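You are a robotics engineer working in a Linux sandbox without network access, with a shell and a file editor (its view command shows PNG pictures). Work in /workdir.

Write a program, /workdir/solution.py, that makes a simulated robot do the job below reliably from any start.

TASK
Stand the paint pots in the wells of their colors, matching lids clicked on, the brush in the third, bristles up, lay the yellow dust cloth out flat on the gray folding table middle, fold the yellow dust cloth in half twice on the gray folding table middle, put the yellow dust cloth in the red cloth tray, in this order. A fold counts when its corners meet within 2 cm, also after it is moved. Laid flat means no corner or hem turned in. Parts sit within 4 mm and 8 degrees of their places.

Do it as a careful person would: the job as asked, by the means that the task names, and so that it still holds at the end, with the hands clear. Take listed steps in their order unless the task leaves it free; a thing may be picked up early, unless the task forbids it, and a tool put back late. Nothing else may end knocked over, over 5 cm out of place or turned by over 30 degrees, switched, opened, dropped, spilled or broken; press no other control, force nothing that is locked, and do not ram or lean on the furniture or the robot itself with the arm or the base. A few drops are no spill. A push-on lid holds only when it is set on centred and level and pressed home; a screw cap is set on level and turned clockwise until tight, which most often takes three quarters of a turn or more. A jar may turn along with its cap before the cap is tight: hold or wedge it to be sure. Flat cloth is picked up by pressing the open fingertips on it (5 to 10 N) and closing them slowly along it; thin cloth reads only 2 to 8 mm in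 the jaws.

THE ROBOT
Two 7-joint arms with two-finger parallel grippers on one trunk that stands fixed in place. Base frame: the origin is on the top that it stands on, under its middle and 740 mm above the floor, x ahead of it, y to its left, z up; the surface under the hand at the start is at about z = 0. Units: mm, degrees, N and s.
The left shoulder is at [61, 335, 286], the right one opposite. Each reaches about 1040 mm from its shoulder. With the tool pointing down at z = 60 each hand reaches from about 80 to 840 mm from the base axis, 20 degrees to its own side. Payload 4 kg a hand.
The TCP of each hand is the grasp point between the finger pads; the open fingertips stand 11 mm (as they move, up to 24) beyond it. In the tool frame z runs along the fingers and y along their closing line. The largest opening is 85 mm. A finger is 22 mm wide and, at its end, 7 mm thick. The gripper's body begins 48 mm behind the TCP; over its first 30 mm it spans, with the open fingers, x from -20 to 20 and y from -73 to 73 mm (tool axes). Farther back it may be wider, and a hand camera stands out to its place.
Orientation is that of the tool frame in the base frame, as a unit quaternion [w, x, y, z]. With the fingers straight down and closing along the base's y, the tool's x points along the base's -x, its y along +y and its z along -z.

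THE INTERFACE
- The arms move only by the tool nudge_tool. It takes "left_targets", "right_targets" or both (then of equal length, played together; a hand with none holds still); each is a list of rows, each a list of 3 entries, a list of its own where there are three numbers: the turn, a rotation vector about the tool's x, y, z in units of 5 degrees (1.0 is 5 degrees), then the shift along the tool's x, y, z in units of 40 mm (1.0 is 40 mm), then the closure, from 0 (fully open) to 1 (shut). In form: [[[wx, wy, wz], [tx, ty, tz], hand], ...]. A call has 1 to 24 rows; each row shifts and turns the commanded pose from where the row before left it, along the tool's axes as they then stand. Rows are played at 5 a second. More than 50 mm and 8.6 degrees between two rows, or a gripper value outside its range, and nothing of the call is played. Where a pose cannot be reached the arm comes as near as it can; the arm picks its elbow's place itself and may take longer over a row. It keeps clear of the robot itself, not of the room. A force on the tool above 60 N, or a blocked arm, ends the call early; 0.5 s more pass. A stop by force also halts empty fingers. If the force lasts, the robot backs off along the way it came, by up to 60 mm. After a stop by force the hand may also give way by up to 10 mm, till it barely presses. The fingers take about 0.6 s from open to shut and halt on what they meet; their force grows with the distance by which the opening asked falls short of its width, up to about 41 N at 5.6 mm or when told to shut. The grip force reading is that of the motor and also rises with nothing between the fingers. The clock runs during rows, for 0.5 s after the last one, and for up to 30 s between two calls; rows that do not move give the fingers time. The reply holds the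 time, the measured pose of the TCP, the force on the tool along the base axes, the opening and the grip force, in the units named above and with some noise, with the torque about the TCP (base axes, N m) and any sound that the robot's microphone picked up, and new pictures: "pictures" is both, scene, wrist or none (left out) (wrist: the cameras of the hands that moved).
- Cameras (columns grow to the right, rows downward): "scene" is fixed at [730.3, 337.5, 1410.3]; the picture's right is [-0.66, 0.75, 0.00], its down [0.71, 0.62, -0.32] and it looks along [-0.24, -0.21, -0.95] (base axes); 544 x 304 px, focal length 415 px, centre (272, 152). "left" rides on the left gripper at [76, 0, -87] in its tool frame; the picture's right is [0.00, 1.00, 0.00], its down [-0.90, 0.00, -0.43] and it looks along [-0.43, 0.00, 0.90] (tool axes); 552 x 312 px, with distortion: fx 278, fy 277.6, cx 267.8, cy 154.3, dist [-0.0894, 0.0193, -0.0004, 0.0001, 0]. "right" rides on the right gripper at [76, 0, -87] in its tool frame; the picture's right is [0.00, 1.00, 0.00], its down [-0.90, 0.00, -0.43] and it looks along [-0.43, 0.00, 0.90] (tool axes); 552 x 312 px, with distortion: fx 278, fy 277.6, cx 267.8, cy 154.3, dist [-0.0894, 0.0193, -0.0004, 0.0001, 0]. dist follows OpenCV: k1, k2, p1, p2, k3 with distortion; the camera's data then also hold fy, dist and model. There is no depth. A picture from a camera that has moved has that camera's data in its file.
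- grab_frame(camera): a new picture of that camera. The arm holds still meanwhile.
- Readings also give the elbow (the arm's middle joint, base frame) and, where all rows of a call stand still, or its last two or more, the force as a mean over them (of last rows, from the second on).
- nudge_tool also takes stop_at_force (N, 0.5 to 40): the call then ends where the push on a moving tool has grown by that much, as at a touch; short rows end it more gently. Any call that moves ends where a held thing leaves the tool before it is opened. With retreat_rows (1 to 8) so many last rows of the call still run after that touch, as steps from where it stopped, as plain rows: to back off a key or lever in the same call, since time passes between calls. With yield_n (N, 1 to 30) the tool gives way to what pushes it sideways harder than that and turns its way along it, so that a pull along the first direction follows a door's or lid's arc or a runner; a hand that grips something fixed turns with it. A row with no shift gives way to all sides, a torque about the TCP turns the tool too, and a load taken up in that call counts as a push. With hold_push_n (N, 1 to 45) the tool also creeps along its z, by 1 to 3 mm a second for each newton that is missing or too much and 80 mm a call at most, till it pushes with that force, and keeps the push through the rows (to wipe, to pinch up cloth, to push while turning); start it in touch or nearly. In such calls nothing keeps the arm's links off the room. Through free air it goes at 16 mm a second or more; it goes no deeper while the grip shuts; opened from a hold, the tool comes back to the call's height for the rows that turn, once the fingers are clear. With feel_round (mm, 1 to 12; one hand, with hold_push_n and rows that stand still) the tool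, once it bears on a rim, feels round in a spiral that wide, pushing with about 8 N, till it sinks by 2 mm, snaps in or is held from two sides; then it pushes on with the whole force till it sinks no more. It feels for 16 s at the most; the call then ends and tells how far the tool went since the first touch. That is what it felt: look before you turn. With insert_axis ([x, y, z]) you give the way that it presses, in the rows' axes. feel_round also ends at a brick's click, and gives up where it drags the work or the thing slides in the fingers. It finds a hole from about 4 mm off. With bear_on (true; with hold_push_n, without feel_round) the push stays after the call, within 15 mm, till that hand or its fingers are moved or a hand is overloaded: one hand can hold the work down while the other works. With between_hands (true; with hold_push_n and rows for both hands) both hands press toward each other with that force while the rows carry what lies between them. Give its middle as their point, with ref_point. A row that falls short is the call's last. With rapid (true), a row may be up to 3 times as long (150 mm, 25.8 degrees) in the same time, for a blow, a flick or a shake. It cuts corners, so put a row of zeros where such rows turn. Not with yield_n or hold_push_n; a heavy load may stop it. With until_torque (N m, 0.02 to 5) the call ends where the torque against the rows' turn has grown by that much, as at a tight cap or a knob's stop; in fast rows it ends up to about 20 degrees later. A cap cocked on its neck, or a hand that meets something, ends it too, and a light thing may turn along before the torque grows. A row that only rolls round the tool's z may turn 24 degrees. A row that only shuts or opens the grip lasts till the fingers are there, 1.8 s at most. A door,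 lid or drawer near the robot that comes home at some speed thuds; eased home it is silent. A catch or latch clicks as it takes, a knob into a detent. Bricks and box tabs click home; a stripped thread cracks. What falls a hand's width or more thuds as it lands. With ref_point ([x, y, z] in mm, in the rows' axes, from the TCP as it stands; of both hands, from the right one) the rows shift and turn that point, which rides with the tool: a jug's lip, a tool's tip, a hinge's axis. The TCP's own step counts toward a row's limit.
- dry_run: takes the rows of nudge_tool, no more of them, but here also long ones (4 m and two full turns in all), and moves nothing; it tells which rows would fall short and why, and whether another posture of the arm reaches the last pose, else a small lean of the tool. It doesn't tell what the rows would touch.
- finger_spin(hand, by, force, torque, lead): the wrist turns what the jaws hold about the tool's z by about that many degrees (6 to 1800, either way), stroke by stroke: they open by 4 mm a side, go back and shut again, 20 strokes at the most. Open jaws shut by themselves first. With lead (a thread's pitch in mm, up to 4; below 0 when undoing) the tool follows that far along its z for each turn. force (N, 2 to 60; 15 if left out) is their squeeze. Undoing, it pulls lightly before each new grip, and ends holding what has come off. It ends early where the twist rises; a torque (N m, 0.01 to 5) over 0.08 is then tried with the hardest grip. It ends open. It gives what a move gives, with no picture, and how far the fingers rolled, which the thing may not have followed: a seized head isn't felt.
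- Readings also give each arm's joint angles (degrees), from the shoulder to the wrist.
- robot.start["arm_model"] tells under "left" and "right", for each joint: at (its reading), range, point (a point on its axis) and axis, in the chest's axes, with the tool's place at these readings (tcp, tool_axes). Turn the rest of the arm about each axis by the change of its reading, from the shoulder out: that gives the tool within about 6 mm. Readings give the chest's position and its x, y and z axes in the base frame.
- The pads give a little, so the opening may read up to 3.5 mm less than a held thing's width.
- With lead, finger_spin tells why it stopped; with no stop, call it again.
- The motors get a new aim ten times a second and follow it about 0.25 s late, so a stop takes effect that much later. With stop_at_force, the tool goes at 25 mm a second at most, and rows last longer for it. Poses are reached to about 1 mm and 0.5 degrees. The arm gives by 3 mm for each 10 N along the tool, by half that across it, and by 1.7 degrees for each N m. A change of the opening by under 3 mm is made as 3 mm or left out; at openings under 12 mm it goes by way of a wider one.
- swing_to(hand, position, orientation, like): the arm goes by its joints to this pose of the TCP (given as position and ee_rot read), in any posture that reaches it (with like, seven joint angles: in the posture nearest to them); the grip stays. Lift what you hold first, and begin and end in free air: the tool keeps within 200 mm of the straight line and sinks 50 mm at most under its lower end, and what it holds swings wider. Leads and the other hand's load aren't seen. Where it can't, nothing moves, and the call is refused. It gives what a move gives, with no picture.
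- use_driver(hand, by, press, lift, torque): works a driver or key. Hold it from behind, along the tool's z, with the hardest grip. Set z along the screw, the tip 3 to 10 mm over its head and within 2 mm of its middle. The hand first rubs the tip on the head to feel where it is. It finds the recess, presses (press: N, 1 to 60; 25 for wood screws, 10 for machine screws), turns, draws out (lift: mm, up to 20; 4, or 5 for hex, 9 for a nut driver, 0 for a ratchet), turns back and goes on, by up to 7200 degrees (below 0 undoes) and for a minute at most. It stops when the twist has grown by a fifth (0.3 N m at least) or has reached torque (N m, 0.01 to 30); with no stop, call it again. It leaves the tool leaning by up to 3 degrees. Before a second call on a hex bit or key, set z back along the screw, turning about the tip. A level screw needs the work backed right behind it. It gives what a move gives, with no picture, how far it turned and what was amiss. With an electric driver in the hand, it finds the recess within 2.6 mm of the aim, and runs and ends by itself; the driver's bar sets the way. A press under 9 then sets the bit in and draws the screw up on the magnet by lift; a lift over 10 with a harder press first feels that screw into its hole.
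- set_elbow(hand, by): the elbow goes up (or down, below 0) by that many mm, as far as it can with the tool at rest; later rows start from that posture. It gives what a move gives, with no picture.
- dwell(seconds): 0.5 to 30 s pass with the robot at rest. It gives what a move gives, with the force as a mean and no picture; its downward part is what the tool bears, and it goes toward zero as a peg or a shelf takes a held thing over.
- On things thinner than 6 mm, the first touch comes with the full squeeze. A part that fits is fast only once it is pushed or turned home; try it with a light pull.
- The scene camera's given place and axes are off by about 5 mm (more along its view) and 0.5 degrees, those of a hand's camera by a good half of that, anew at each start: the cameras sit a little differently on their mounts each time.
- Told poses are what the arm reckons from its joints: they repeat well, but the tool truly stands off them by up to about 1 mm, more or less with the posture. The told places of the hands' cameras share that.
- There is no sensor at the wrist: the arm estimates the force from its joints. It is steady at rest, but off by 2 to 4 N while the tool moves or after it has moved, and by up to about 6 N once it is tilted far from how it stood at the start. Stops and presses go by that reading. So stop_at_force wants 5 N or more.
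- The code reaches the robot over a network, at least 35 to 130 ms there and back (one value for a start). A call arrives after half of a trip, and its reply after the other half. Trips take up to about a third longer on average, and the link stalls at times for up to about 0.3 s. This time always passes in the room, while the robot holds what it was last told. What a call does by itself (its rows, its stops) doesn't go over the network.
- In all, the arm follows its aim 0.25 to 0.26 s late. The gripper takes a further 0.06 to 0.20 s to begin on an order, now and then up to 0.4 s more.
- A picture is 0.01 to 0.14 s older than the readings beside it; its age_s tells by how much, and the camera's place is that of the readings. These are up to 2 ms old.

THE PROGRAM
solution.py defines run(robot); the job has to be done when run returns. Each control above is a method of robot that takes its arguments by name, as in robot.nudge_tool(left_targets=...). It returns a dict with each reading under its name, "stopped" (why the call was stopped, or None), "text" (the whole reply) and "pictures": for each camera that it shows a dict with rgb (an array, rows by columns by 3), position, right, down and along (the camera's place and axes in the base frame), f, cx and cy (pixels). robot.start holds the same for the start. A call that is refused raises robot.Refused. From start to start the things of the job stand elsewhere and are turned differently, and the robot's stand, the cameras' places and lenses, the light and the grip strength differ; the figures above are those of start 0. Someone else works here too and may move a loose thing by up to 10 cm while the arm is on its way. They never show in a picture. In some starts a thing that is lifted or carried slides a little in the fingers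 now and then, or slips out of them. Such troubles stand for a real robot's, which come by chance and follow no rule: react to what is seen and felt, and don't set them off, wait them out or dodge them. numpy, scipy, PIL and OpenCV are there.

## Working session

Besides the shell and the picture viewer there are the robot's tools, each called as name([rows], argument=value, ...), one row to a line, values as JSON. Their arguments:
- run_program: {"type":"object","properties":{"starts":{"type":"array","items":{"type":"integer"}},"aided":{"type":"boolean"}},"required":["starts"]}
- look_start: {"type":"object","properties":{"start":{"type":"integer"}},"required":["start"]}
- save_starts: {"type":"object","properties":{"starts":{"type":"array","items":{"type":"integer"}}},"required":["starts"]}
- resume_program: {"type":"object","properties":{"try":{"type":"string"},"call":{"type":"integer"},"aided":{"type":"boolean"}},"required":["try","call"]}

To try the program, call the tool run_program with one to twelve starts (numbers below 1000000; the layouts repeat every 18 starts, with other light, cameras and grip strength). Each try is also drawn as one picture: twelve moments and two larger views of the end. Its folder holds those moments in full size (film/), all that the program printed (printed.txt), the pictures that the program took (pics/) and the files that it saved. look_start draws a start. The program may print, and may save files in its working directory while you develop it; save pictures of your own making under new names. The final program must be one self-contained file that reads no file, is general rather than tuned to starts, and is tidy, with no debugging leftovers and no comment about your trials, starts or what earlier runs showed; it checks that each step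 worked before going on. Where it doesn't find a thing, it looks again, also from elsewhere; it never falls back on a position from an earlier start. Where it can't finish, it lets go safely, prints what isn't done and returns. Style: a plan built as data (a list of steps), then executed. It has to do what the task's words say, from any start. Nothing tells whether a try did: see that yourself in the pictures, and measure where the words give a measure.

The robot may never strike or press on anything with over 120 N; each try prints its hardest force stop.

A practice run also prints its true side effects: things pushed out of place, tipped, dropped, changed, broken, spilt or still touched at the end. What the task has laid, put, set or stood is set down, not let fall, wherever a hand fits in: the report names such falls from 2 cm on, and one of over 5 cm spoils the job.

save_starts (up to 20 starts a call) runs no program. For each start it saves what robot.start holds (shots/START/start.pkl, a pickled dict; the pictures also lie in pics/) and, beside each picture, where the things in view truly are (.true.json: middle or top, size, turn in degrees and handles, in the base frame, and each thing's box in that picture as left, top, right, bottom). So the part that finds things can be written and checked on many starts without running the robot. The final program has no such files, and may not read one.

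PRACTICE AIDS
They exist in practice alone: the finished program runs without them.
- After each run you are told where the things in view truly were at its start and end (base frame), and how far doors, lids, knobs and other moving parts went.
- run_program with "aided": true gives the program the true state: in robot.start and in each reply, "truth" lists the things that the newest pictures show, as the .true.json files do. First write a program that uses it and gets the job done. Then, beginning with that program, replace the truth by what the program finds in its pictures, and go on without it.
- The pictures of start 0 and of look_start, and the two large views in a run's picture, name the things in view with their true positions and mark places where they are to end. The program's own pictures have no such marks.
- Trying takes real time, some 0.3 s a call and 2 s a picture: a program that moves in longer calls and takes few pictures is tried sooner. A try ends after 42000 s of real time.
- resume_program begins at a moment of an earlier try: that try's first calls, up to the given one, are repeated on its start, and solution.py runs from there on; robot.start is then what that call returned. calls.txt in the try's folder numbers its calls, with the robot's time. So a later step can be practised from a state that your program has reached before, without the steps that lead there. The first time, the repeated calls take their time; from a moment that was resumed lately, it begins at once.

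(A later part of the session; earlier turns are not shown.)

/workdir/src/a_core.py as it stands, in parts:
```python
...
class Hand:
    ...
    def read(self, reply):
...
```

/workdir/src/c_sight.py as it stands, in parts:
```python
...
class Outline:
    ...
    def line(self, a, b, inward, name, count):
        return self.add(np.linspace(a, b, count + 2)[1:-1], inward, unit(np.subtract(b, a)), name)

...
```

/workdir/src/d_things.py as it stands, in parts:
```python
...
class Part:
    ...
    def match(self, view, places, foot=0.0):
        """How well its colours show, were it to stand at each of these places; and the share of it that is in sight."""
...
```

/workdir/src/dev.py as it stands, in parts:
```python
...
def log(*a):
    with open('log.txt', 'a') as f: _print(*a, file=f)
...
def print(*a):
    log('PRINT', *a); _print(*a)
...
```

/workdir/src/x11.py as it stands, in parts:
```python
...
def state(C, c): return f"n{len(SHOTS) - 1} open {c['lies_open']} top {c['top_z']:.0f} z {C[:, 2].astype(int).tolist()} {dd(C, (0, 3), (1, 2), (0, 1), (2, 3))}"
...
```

```bash
cd /workdir && diff old/src_031/g_cloth.py src/g_cloth.py | head -150; diff old/src_031/f_sheet.py src/f_sheet.py; sed -n 20,30p old/src_031/h_work.py; cat ev3.sh ev4.sh
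```

```text
22d21
<     curled: bool = False        # at a corner: whether its tip is turned under
58c57
<     OVER, SLANT, BACK, PULL, LEAN, EXACT = 28.0, -4.0, 22.0, 2.8, 28.0, 2
---
>     OVER, SLANT, PULL, LEAN, EXACT = 28.0, -4.0, 2.8, 28.0, 2
85a85,104
> @dataclasses.dataclass
> class Arch:
>     """How one hand, which holds a hem by its faces, carries it over to the far end of the cloth."""
>     far: np.ndarray             # where the held spot of the hem is to come to lie
>     course: float               # from there along the cloth
>     length: float
>     depth: float                # of the cloth between the fingers
>     ANGLES = np.radians([0, 25, 57, 90, 115, 137, 155, 168, 180])
>     LEANS = np.array([-70, -53, -24, 8, 29, 40, 46, 48, 48.0])
>     TOP, HEIGHT, END = 3, 1.07, 14.0
> 
>     def keys(self, short=0.0):
>         """The hand's poses, if the hem is to stop so far short of the end."""
>         radius, onward = (self.length - short) / 2 - self.depth, heading(self.course)
>         places = (self.length + short) / 2 + radius * np.cos(self.ANGLES)
>         heights = 4 + (self.END - 4) * self.ANGLES / np.pi + self.HEIGHT * radius * np.sin(self.ANGLES)
>         return by_tips([pose(self.far + onward * place, height, self.course - 90, onward * lean, 0.0)
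>                         for place, height, lean in zip(places, heights, self.LEANS)])
> 
> 
87a107
>     STRETCH, TILT = 6.0, 0.7
355c375
<         A curled tip is first wiped open on the table. Where the arms have no room for all this, the hem is just let go."""
---
>         Where the arms have no room for that, the hem is just let go."""
358,359d377
<         if any(grip.curled for grip in flight.grips.values()):
<             path.to(*[moved(keys[-3], -onward * Lay.BACK, -1) for keys in flight.keys.values()], speed=60)
371,372c389,416
<     def pat(self, spots, outward, height=2.0, sweep=0.0):
<         """Presses the cloth flat with the shut fingertips, spot after spot. They sweep outward so far before they press."""
---
>     def stretch(self, spots, moves):
>         """Presses both hands on the cloth and draws it taut between them; tells whether they could reach."""
>         line = bearing(spots[1] - spots[0])
>         found = [option for turn in (0, 90) for option in self.pinches([Grip(xy, line + turn, 0.0, upright=20) for xy in spots], 1)]
>         for cost, taken in sorted(found, key=lambda option: option[0]):
>             ways = {hand: np.array([[low, moved(low, move)]]) for (hand, (_, low)), move in zip(taken.items(), moves)}
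>             if max(cost, self.body.rate(ways)[0]) < FORBIDDEN / 4:
>                 self.press({hand: way[0, 0] for hand, way in ways.items()}, self.STRETCH)
>                 path = Path(*ways).to(*[moved(hand.aim, move) for hand, move in zip(ways, moves)], speed=40)
>                 self.body.play(path.wait(2), hold_push_n=self.STRETCH)
>                 self.body.play_out(Path(*ways).up(12, speed=30).up(100))
>                 return True
>         return False
> 
>     def stroke(self, corner, outward, length):
>         """Strokes a corner flat from so far inside it. One finger holds the cloth down while the other one opens."""
>         opening = min(length + 22, 80.0)
>         shift = outward * (opening - 10) / 2
>         for _, taken in self.pinches([Grip(corner - outward * (length + 12) + shift, bearing(outward), opening, 15)], 1):
>             for hand, (_, low) in taken.items():
>                 self.press({hand: by_tips(np.r_[tip_of(low) - (*shift, 0), low[3], low[4:6] + outward * self.TILT, 10])}, 8)
>                 self.slide_jaws([hand], np.linspace(10, opening, 9)[1:], 8, shift)
>                 self.body.play_out(Path(hand).up(30, speed=90).up(70))
>                 return True
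>         return False
> 
>     def pat(self, spots, outward):
>         """Presses the cloth flat with the shut fingertips, spot after spot."""
377c421
<                 lows = [tip_pose(spot, height + abs(aside) * 0.19, yaw, outward * lean + across(outward) * aside)
---
>                 lows = [tip_pose(spot, 2 + abs(aside) * 0.19, yaw, outward * lean + across(outward) * aside)
379,380c423
<                 first = moved(lows[0], -outward * sweep)
<                 ways.append([moved(first, dz=SAFE_HEIGHT), first, *lows, moved(lows[1], dz=SAFE_HEIGHT)])
---
>                 ways.append([moved(lows[0], dz=SAFE_HEIGHT), *lows, moved(lows[1], dz=SAFE_HEIGHT)])
387c430
<                 self.pat(part, outward, height, sweep)
---
>                 self.pat(part, outward)
391,393c434,435
<         for low in np.linspace(way[2], way[3], len(spots)):
<             first = moved(low, -outward * sweep)
<             body.play_out(path.to(moved(first, dz=26)).through([[moved(first, dz=3), moved(low, dz=3)]], 60))
---
>         for low in np.linspace(way[1], way[2], len(spots)):
>             body.play_out(path.to(moved(low, dz=26)).to(moved(low, dz=3), speed=60))
403c445
<         least = wrap(bearing(goal[3] - goal[1]) - diagonal)
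---
>         least, rim = wrap(bearing(goal[3] - goal[1]) - diagonal), subdivided(corners[None, [0, 1, 2, 3, 0]], 3)[0] - start
405c447
<                                                              (0, -8, 8, -16, 16), (least, least + 360)[:1 + (least < -90)]):
---
>                                                              (0, -8, 8, -16, 16), (least, least - 360 * np.sign(least))[:1 + (abs(least) > 90)]):
408c450
<             room = self.room(np.array([place + spun(corners - start, turn) for place, turn in zip(places, turns)]))
---
>             room = self.room(np.array([place + spun(rim, turn) for place, turn in zip(places, turns)]))
419a462,491
> 
>     def take_edge(self, key, outward, least):
>         """Takes the part of the cloth that stands out over the table's edge by its faces; it must be at least so thick."""
>         body, hand = self.body, self.body.left
>         above, beside, wide = self.edge_approach(key, outward)
>         body.travel({hand: above})
>         body.play_out(Path(hand).to(beside).to(wide, speed=70).wait(1))
>         body.play_out(Path(hand).grip(14, 4).grip(0).wait(2))
>         if hand.opening < least:
>             body.play_out(Path(hand).grip(70, 3).to(beside, speed=70).to(above))
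>             raise Trouble("the fingers did not take all the layers")
> 
>     @staticmethod
>     def edge_approach(key, outward):
>         return [moved(key, outward * 25, 135, 70), moved(key, outward * 50, 0, 70), moved(key, opening=70)]
> 
>     def tow(self, keys):
>         """Presses the leaning fingers down on what lies under them and slides it along through these poses."""
>         body, hand = self.body, self.body.left
>         body.play(Path(hand).up(-10, speed=12), stop_at_force=6)
>         sunk = np.eye(7)[2] * (hand.aim[2] - 2 - keys[0, 2])
>         body.play_out(Path(hand).through([keys + sunk], 90).wait(1))
> 
>     def slip_out(self, back=(0.0, 0.0, 0.0)):
>         """Lets go of an edge that is held by its faces: the upper finger opens, and the lower one is drawn out."""
>         body, hand = self.body, self.body.left
>         axes, loose = axes_of(hand.aim), moved(hand.aim, opening=32)
>         loose[:3] += axes[:, 1] * np.sign(axes[2, 1]) * 14
>         body.play_out(Path(hand).to(loose, rows=3).wait(2))
>         body.play_out(Path(hand).to(loose - np.r_[unit(axes[:, 2] + back) * 45, np.zeros(4)], speed=70).up(90))
48d47
<     curled: bool = False        # whether its very tip is turned under
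94a94,108
>     def tips(self):
>         """For each corner of its four-sided figure: its place, the way outward from it, and how much of it is missing."""
>         quad = self.quad()
>         return [(xy, unit(unit(xy - a) + unit(xy - b)), flaw)
>                 for xy, a, b, flaw in zip(quad, np.roll(quad, 1, 0), np.roll(quad, -1, 0), self.strays()[1])]
> 
>     def slack(self):
>         """A spot just inside each corner; and for the long sides, the short ones and the diagonals, how much each pair lacks."""
>         places, quad = self.grid[self.inside(13)], self.quad()
>         spots = np.array([places[np.argmax(places @ outward)] for _, outward, _ in self.tips()])
>         groups = (((0, 1), (2, 3)), (1, 0)), (((1, 2), (3, 0)), (0, 1)), (((0, 2), (1, 3)), (1, 1))
>         return spots, [{(i, j): max(np.linalg.norm(CLOTH * sides) - apart(quad[i], quad[j]),
>                                     np.linalg.norm((CLOTH - 31) * sides) - apart(spots[i], spots[j])) for i, j in pairs}
>                        for pairs, sides in groups]
> 
161,170d174
< 
<     def curled_hems(self, held):
<         """Where the cloth lies open but for the tip of a corner, other than the ones last held: the hems that end there."""
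<         quad = self.quad()
<         quad, flaws = (values[::int(np.sign(cv2.contourArea(np.float32(quad), True)))] for values in (quad, self.strays()[1]))
<         corners = [Corner(xy, (bearing(quad[(i + 1) % 4] - xy), bearing(quad[i - 1] - xy)),
<                           curled=flaw > 8.5 and all(apart(xy, other) > 70 for other in held))
<                    for i, (xy, flaw) in enumerate(zip(quad, flaws))]
<         return [((0.4, 1.0)[short] * (a.curled + b.curled), a, b, CLOTH[short]) for a, b in zip(corners, corners[1:] + corners[:1])
<                 for short in [int(apart(a.xy, b.xy) < 295)] if (a.curled or b.curled) and self.fits(CLOTH, 22, 16, 14, 36)]
    OVERHANG, FACE_LEAN, TRAY_LEAN = 34.0, 70.0, 25.0

    def __init__(self, scene):
        self.scene, self.body, self.handler = scene, scene.body, ClothHandler(scene)
        self.near = None
        self.folds, self.corners, self.floor = 0, None, 0.0     # how often it is folded, and where it lies so
        self.laid, self.first_fold = None, None                 # the flight that last laid it out, and the next one
        self.shunned = []                                       # grips that have not served: place, radius, what is left of their promise
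        self.awkward = []                                       # where it has lain flat but could not be folded
        self.landings = []                                      # where it has been laid in this round
        self.rounds, self.misses, self.creased = 0, 0, False
#!/bin/bash
run=$1; shift
for s in "$@"; do echo "== $s L$((s%18))"; grep -E "^(EV|PRINT|CRASH)" runs/${run}_start$s/log.txt | sed 's/^EV //' | grep -vE "^[0-9]+ (glide|pat|drag) |^stow" | awk '/ pinch /{sub(/ \|.*/,"")} /change_span/{printf "   %s %s", $4, $6; getline; } {print}' | sed -E 's/ open [0-9.]+ top/ t/; s/ cost / $/; s/ span / s/; s/ z \[[-0-9,]*\]//; s/ 0[123]:[0-9]{3}//g; s/ [12][23]:[0-9]{3}//g; s/ +\|/|/; s/ +$//' | cut -c1-150; done
#!/bin/bash
# second-fold part of the log
run=$1; shift
for s in "$@"; do echo "== $s L$((s%18))"; grep -E "^(EV|PRINT|CRASH)" runs/${run}_start$s/log.txt | sed 's/^EV //' | awk '/way_back/{p=1} p' | grep -vE "^[0-9]+ (glide|pat|drag) " | awk '{print} /PRINT|ALL DONE/{exit}' | sed -E 's/ open [0-9.]+ top/ t/; s/ z \[[-0-9,]*\]//; s/OB,IB,IT,OT //; s/ +\|/|/; s/ +$//' | awk '/reopen_fold/{next} /^try/{printf "%s: ", $0; next} {print}' | cut -c1-150; done
```

```bash
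cd /workdir && cat > t_round.py <<'E'
import re,glob,sys,collections,numpy as np
out=collections.defaultdict(list)
for run in sys.argv[1:]:
  for d in sorted(glob.glob(f'runs/{run}_start*')):
    try: L=open(d+'/log.txt').read().split('\n')
    except: continue
    t=0; state=None; line=[]
    for l in L:
        m=re.match(r'\[(\d+\.\d)\]',l)
        if m: t=float(m.group(1))
        if l.startswith('EV') and ' see ' in l and state is None and not line: state=('start',t,0); line.append(f'{t:.0f}')
        if l.startswith('EV') and ' pinch ' in l and state and 'F1' not in l and 'F2' not in l: state=(state[0],state[1],state[2]+1)
        if l.startswith('EV') and 'pinch F1' in l and state:
            out[state[0]].append((t-state[1],state[2],1)); line.append(f'[{state[0]} {t-state[1]:.0f}s {state[2]}]'); state=None
        if l.startswith('PRINT') or 'ALL DONE' in l:
            why='done' if 'ALL DONE' in l else l.split(': ')[-1][:22]
            if state is None: state=(why,t,0)
            else: line.append('!'+why)
    if state: out[state[0]].append((t-state[1],state[2],0)); line.append(f'[{state[0]} >{t-state[1]:.0f}s {state[2]}]')
    print(run,d.split('start')[1],'L%d'%(int(d.split('start')[1])%18),' '.join(line))
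for k,v in out.items():
    v=np.array(v); print(f'{k:24s} n {len(v)} finished {v[:,2].sum():.0f} total/finished {v[:,0].sum()/max(1,v[:,2].sum()):.0f} median {np.median(v[v[:,2]==1,0]) if v[:,2].any() else 0:.0f}')
E
python3 t_round.py 028 030 031 | cut -c1-250
```

```text
028 100 L10 168 [start 90s 1] [both layers of the clo 96s 1] [the second fold is not 300s 5] [the first fold is not  94s 1]
028 101 L11 169 [start 78s 1] [done 656s 10]
028 103 L13 [the green pot slipped  552s 7] [the first fold is not  94s 1] [the second fold is not 181s 3]
028 104 L14 168 [start 200s 3] [the second fold is not 214s 3] [the second fold is not >352s 6]
028 105 L15 [the cream pot slipped  309s 2] !the arm was blocked (a [the first fold is not  680s 8] [the first fold is not  >33s 1]
028 106 L16 166 [start 359s 4] [the cloth does not lie >437s 6]
028 107 L17 165 [start 92s 1] [the cloth does not lie 254s 4] [the first fold is not  253s 5] [the first fold is not  >83s 2]
028 108 L0 151 [start 256s 4] [both layers of the clo 637s 8]
028 109 L1 [the cream lid is not w 174s 1] [both layers of the clo 86s 1] [done 194s 3] !the arm was blocked (h [a corner of the folded >158s 2]
028 97 L7 183 [start 272s 4] [done 291s 4] !PRINT all done [done >2s 0]
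028 98 L8 159 [start 217s 3] [done 310s 5] !PRINT all done [done >2s 0]
028 99 L9 [the green lid slipped  246s 3] [done 292s 5] [the fingers missed the >193s 4]
030 123 L15 168 [start 289s 4] [both layers of the clo >636s 8]
030 124 L16 171 [start 448s 5] [done >371s 6]
030 125 L17 162 [start 174s 2] [both layers of the clo 228s 3] [the first fold is not  167s 2] [both layers of the clo 162s 2]
030 126 L0 164 [start 572s 8] !the arm was blocked (f [the first fold is not  376s 5]
030 128 L2 161 [start 147s 2] [both layers of the clo >798s 12]
030 129 L3 172 !the cloth does not com [start >1027s 16]
030 130 L4 [the brush slipped from 445s 6] [the first fold is not  456s 6]
030 131 L5 192 [start 286s 4] !the cloth is held too  [the second fold is not >619s 11]
030 135 L9 165 [start 152s 2] [the first fold is not  371s 5] [both layers of the clo >362s 6]
030 136 L10 166 [start 90s 1] [the second fold is not 329s 6] [both layers of the clo 104s 1] [the first fold is not  >249s 4]
030 137 L11 169 [start 145s 2] [the second fold is not 374s 5] [both layers of the clo >315s 5]
030 139 L13 167 [start 127s 2] [the second fold is not >791s 13]
031 140 L14 171 [start 131s 2] [the second fold is not 195s 3] [the first fold is not  >528s 10]
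031 141 L15 !the cloth does not com [the cream pot is not w >1158s 15]
031 142 L16 165 [start 275s 3] [done >534s 8]
031 143 L17 158 [start 288s 4] [both layers of the clo 131s 2] [the second fold is not 206s 3]
031 144 L0 174 [start 438s 6] [the second fold is not 226s 3] [the second fold is not >124s 2]
031 145 L1 172 [start 88s 1] [both layers of the clo 465s 6] [the first fold is not  >310s 5]
031 146 L2 190 [start 150s 2] [the first fold is not  589s 8] [the first fold is not  >149s 2]
031 147 L3 !the green lid is not w [the green lid slipped  470s 6] [done >421s 7]
031 148 L4 [the green pot slipped  485s 5] [both layers of the clo 165s 2] [both layers of the clo >272s 4]
031 149 L5 181 [start 168s 2] [the first fold is not  210s 3] !the cloth is held too  [the first fold is not  >552s 11]
031 150 L6 164 !the arm was blocked; t [start >1028s 15]
031 151 L7 162 !the cloth does not com [start >1036s 15]
start                    n 28 finished 25 total/finished 345 median 174
both layers of the clo   n 14 finished 9 total/finished 495 median 162
the second fold is not   n 12 finished 8 total/finished 489 median 220
the first fold is not    n 17 finished 10 total/finished 520 median 312
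done                     n 10 finished 5 total/finished 614 median 292
the green pot slipped    n 2 finished 2 total/finished 518 median 518
the cream pot slipped    n 1 finished 1 total/finished 309 median 309
the cloth does not lie   n 2 finished 1 total/finished 691 median 254
the cream lid is not w   n 1 finished 1 total/finished 174 median 174
a corner of the folded   n 1 finished 0 total/finished 158 median 0
the green lid slipped    n 2 finished 2 total/finished 358 median 358
the fingers missed the   n 1 finished 0 total/finished 193 median 0
the brush slipped from   n 1 finished 1 total/finished 445 median 445
the cream pot is not w   n 1 finished 0 total/finished 1158 median 0
```

```bash
cd /workdir && cat t_lays.py | head -60; python3 t_lays.py 030 031 2>&1 | tail -60 | cut -c1-200
```

```text
"""t_lays.py RUN..: all two-hand lays with true corners"""
import sys,re,ast,glob,pickle
import numpy as np
rows=[]
if __name__!="__main__": sys.argv=sys.argv[:2]
for run in sys.argv[1:]:
  for d in sorted(glob.glob(f'runs/{run}_start*')):
    L=open(d+'/log.txt').read().split('\n'); C=None; cur=None; sheet=''
    for i,l in enumerate(L):
        m=re.match(r'SHOT (\d+) (.*) CLOTH (\[\[.*\]\]) open ([\d.]+) top ([\d.]+)',l)
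        if m: C=np.array(ast.literal_eval(m[3])); n=int(m[1]); op=float(m[4]); top=float(m[5])
        m=re.match(r'EV (\d+) pinch \[([\d. ]+)\] (\w\w) o(\d+) (\d)@(\d+) (\d)@(\d+) span (\d+) cost (\d+) at \[ *(-?\d+) +(-?\d+)\] c(-?\d+)',l)
        if m: cur=dict(run=run,s=d.split('start')[1],t=int(m[1]),held=m[2].split(),hands=m[3],o=int(m[4]),k=(int(m[5]),int(m[7])),dist=(int(m[6]),int(m[8])),span=int(m[9]),cost=int(m[10]),at=(int(m[11]),int(m[12])),course=int(m[13]),before=seen,taut=0,left='')
        if cur and 'put_back' in l and l.startswith('EV'): cur=None
        m=re.search(r'taut (\d+)',l)
        if m and cur: cur['taut']=int(m[1])
        if cur and l.startswith('EV left'): cur['left']='LEFT'
        if re.match(r'EV \d+ see',l) and C is not None:
            seen=dict(C=C,n=n,op=op,top=top,sheet=' '.join(l.split('|')[0].split()[3:]))
            if cur: cur['after']=seen; rows.append(cur); cur=None
pickle.dump(rows,open('lays.pk','wb'))
def sides(C,k):
    a,b=k; nb=lambda x,y:(2*x-y)%4; d=lambda i,j:np.linalg.norm((C[i]-C[j])[:2])
    nom=lambda i,j:273 if {i,j} in ({0,1},{2,3}) else 335
    return [int(round(d(i,j)-nom(i,j))) for i,j in ((a,b),(a,nb(a,b)),(b,nb(b,a)),(nb(a,b),nb(b,a)))]
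if __name__=='__main__':
  good=[r for r in rows if (r['k'][0]-r['k'][1])%2 and max(r['dist'])<43 and min(r['dist'])>22]
  print(len(rows),len(good))
  for r in sorted(good,key=lambda r:(r['span']>280,r['course'],r['k'])):
    a=sides(r['after']['C'],r['k']); ok=min(a)>-9
    print(f"{r['run'][1:]}:{r['s']} n{r['after']['n']} {r['hands']} {r['k'][0]}{r['k'][1]} s{r['span']} t{r['taut']} c{r['course']} b{r['before']['op']:.2f} {'OK' if ok else a} z{r['after']['top']:.0f} {r['left']}".replace(', ',','))
30:135 n93 rl 01 s191 t117 c60 b0.40 [-114,-1,-89,-66] z38 
31:143 n42 lr 01 s243 t252 c60 b0.88 [-1,-18,1,1] z14 
31:143 n47 rl 01 s243 t256 c60 b0.98 [1,-14,2,1] z14 
31:150 n87 rl 01 s243 t259 c60 b0.93 [-27,-4,-75,-52] z22 
30:131 n83 rl 12 s191 t213 c60 b0.43 [-90,-98,-38,-63] z43 
31:144 n57 lr 23 s243 t262 c60 b0.89 OK z10 
31:147 n110 rl 23 s243 t239 c60 b0.87 [-42,-31,-39,-17] z26 LEFT
30:135 n42 lr 01 s243 t259 c75 b0.91 OK z5 
30:126 n53 rl 23 s191 t203 c75 b0.46 [-136,-83,-148,-189] z57 
30:126 n60 lr 23 s173 t157 c75 b0.42 [-141,-65,-5,-11] z39 
30:126 n69 lr 23 s243 t254 c75 b0.87 OK z10 
31:142 n104 lr 23 s225 t228 c75 b0.92 [-16,-35,-16,-21] z16 
31:145 n66 lr 23 s243 t252 c75 b0.90 [-11,-17,-39,0] z33 
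31:146 n82 lr 23 s243 t257 c75 b0.98 [-5,-7,-8,-9] z10 
31:146 n104 lr 23 s243 t255 c75 b0.92 OK z10 
31:147 n105 lr 23 s243 t239 c75 b0.44 [-11,-18,-46,-17] z19 
30:129 n48 lr 01 s243 t258 c90 b0.76 [4,-36,-2,-37] z14 
30:129 n53 lr 01 s243 t263 c90 b0.98 [3,-33,-1,-33] z20 
30:129 n58 lr 01 s243 t267 c90 b1.00 [3,-33,0,-34] z21 
30:129 n63 lr 01 s243 t263 c90 b0.99 [4,-32,-3,-34] z21 
30:129 n68 lr 01 s243 t267 c90 b1.00 [-2,-39,0,-32] z21 
30:129 n73 lr 01 s243 t259 c90 b0.98 [4,-33,-1,-32] z22 
30:129 n78 lr 01 s243 t263 c90 b0.97 [4,-30,0,-32] z22 
30:129 n83 lr 01 s243 t259 c90 b1.00 [4,-33,-5,-31] z22 
30:129 n88 lr 01 s243 t263 c90 b0.99 [2,-33,-2,-31] z23 
30:129 n93 lr 01 s243 t263 c90 b1.00 [4,-35,-2,-31] z23 
30:129 n98 lr 01 s243 t267 c90 b0.97 [2,-31,-1,-31] z23 LEFT
30:129 n104 lr 01 s243 t263 c90 b0.99 [4,-30,0,-31] z23 
30:129 n109 lr 01 s243 t263 c90 b1.00 [3,-30,-1,-31] z23 
30:131 n48 lr 01 s243 t260 c90 b0.93 [5,-21,-1,0] z13 LEFT
30:131 n53 lr 01 s243 t266 c90 b0.97 OK z10 
30:137 n45 lr 01 s243 t253 c90 b0.95 OK z9 
31:147 n62 lr 01 s243 t259 c90 b0.99 [-34,-29,-42,2] z22 
31:148 n52 lr 01 s243 t254 c90 b0.99 [-8,-33,-46,4] z31 
31:148 n77 lr 01 s235 t254 c90 b0.47 [-2,-20,-59,-1] z26 
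31:151 n52 lr 01 s243 t235 c90 b0.73 [2,-19,-86,-64] z31 
31:151 n56 lr 01 s225 t220 c90 b0.87 [-2,-21,-87,-66] z30 
30:139 n90 lr 23 s243 t267 c90 b0.97 [-24,-23,-37,-19] z10 LEFT
31:149 n54 lr 32 s235 t259 c90 b0.53 [-157,-156,-285,0] z40 
30:130 n61 lr 01 s243 t251 c105 b1.00 [-9,-89,-3,6] z28 
31:150 n67 lr 30 s243 t267 c105 b0.87 [-26,-74,-33,-41] z27 
30:136 n72 lr 01 s243 t254 c120 b0.96 OK z7 
31:148 n98 lr 32 s235 t243 c120 b0.47 [-170,-318,-134,3] z43 
30:123 n46 lr 01 s243 t257 c165 b0.86 [-1,-21,0,2] z14 
31:141 n88 lr 23 s243 t266 c165 b0.99 [-3,-23,-1,-15] z10 
30:131 n101 rl 12 s304 t321 c-45 b0.84 [3,4,-27,-40] z12 LEFT
31:144 n47 rl 12 s304 t328 c-45 b0.94 [-19,3,-102,-3] z31 
31:140 n101 rl 30 s302 t322 c-45 b0.93 [-23,-47,-65,-12] z31 LEFT
31:145 n76 rl 12 s304 t311 c-30 b0.96 OK z13 
30:123 n84 rl 30 s288 t308 c-30 b0.86 [-12,-39,-21,-24] z20 
31:140 n106 rl 30 s304 t321 c-30 b0.81 [-31,-58,-99,-11] z34 
31:150 n94 rl 30 s304 t315 c-30 b0.94 [3,-15,-26,-40] z18 
31:151 n61 rl 30 s304 t319 c-30 b0.86 [-17,-88,-53,-11] z28 
30:135 n72 rl 30 s304 t329 c-15 b0.99 OK z10 
30:131 n44 rl 30 s295 t309 c15 b0.77 [-3,-36,-2,-8] z22 
30:135 n98 rl 30 s304 t324 c15 b0.70 [2,0,-17,-21] z7 
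31:151 n65 lr 12 s286 t291 c90 b0.78 [-21,0,-22,-16] z14 
31:151 n88 lr 12 s304 t319 c135 b0.77 [-8,-47,-43,-12] z32 
31:142 n90 lr 30 s304 t316 c135 b0.66 [0,-6,-17,-25] z9 
30:137 n75 lr 12 s304 t316 c150 b0.63 [3,-1,3,-21] z17 
```

```bash
cd /workdir && cat t_o.py | head -30; ./ev3.sh 032 168 169 | cut -c1-130
```

```text
"""t_o.py RUN cols res start:n,n -> ortho views"""
import sys
from lib import *
run,cols,res=sys.argv[1],int(sys.argv[2]),float(sys.argv[3]); ims=[]
for a in sys.argv[4:]:
    s,ns=a.split(':'); S=load(run,s)
    for n in ns.split(','):
        sh=S[int(n)]; v=seen(sh); C=np.array(sh['truth']['yellow dust cloth']['own_corners']); z=Sheet(v,C.mean(0)[:2]); z.view=v
        ims.append(sheet_img(z,f'{s}:{n}',half=float(__import__("os").environ.get('H',235)),res=res,C=C)[0])
mont(ims,'v/a.png',cols)
== 168 L6
173 see [246,138,234,157] w67.8 c76.1| n34 t 68
190 pinch [2.5 2.8] rl o40 2@33 3@32 s243 $9 at [230 120] c-45
   243 0236 see [305,270,333,262] w9.6 c31.0| n39 t 21
261 stretch True 1@20 2@21 by [11 55]
276 see [335,272,327,264] w3.0 c35.9| n41 t 9
290 stroke True 1@69 len 82
305 see [331,270,329,271] w4.0 c32.7| n43 t 6
328 pinch F1 [2.8 2.5] rl o46  s241 $7 at [250 150] c135
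   241 0352 see [275,256,272,226] w4.3 c6.5| n45 t 31
367 stroke True 1@22 len 28
380 see [275,254,274,228] w3.0 c7.7| n46 t 17
395 pinch [1.2 0.3] rl o40 1@28 0@26 s243 $9 at [230  90] c-45
401 put_back
401 turn_over False
414 pinch [0. 0.] rl o40 1@65 0@91 s243 $9 at [230 120] c-45
420 put_back
429 see [279,231,269,201] w4.6 c8.4| n51 t 17
448 pinch [2.5 1.9] rl o40 1@34 0@21 s243 $9 at [230  90] c-45
   248 5480 see [334,273,302,274] w4.5 c5.4| n56 t 16
492 stretch True 0@12 3@21 by [16 25]
502 see [332,269,310,277] w6.7 c8.4| n58 t 17
515 stretch True 0@13 3@19 by [ 2 32]
526 see [333,266,309,277] w6.8 c8.7| n60 t 17
542 pinch [2.8 1.9] rl o40 1@34 0@21 s243 $10 at [270 120] c-30
   261 18583 see [281,272,310,276] w8.9 c9.2| n65 t 27
583 stretch False 2@18 1@20 by [10 51]
596 stretch True 2@87 1@20 by [10 51]
596 stretch False 0@12 3@20 by [27  6]
616 stretch True 0@12 3@94 by [27  6]
627 see [329,272,306,273] w7.0 c8.3| n66 t 17
CAP
== 169 L7
172 see [231,134,212,102] w17.5 c16.6| n34 t 69
219 pinch [1.9 2.5] rl o40 2@33 3@34 s173 $13 at [230 122] c-45
   157 -16266 see [242,186,240,256] w28.8 c21.6| n39 t 38
286 pinch [3.1 2.5] rl o40 2@41 3@19 s191 $11 at [230 122] c-45
   150 -41330 see [264,164,280,212] w22.3 c26.5| n43 t 44
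363 pinch [2.5 2.8] lr o40 3@11 0@34 s243 $30 at [230  62] c105
   267 24left the tool set_down<lay<spread
403 see [285,258,261,239] w7.9 c7.9| n48 t 38
416 stretch True 3@5 0@21 by [29 29]
416 stretch False 1@6 2@57 by [41 41]
416 stretch False 1@6 2@90 by [41 41]
427 stretch True 1@75 2@57 by [41 41]
436 see [315,278,306,219] w13.4 c22.2| n50 t 34
454 stretch True 0@18 1@12 by [16  3]
471 stretch True 2@13 3@5 by [12 58]
480 see [331,266,313,272] w5.8 c19.6| n51 t 13
480 turn_over False
506 pinch [2.5 3.1] rl o40 1@33 2@34 s304 $19 at [250 152] c-30
   320 16left the tool set_down<lay<spread
552 see [326,266,335,271] w7.0 c15.6| n57 t 11
586 stroke True 3@34 len 41
603 see [324,270,335,269] w2.5 c21.4| n60 t 8
603 stretch False 3@18 0@22 by [17 17]
603 stretch False 3@18 0@93 by [17 17]
603 stretch False 3@83 0@22 by [17 17]
603 stretch False 3@18 3@138 by [17 17]
603 stretch False 0@148 0@22 by [17 17]
603 stretch False 3@18 1@19 by [ 4 22]
618 stretch True 3@96 1@19 by [ 4 22]
632 see [328,256,321,275] w6.2 c26.5| n63 t 9
632 stretch False 3@19 0@21 by [19 15]
632 stretch False 3@19 0@92 by [17 17]
632 stretch False 3@83 0@21 by [19 15]
632 stretch False 3@19 3@137 by [17 17]
632 stretch False 0@147 0@21 by [19 15]
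CAP
```

```bash
cd /workdir && python3 t_o.py 032 5 1.5 168:34,39,43,45,46,51,56,60,65,66 169:34,39,43,48,50,51,57,60,63 && python3 -c "
from PIL import Image; print(Image.open('v/a.png').size)"
```

```text
(1570, 1256)
```

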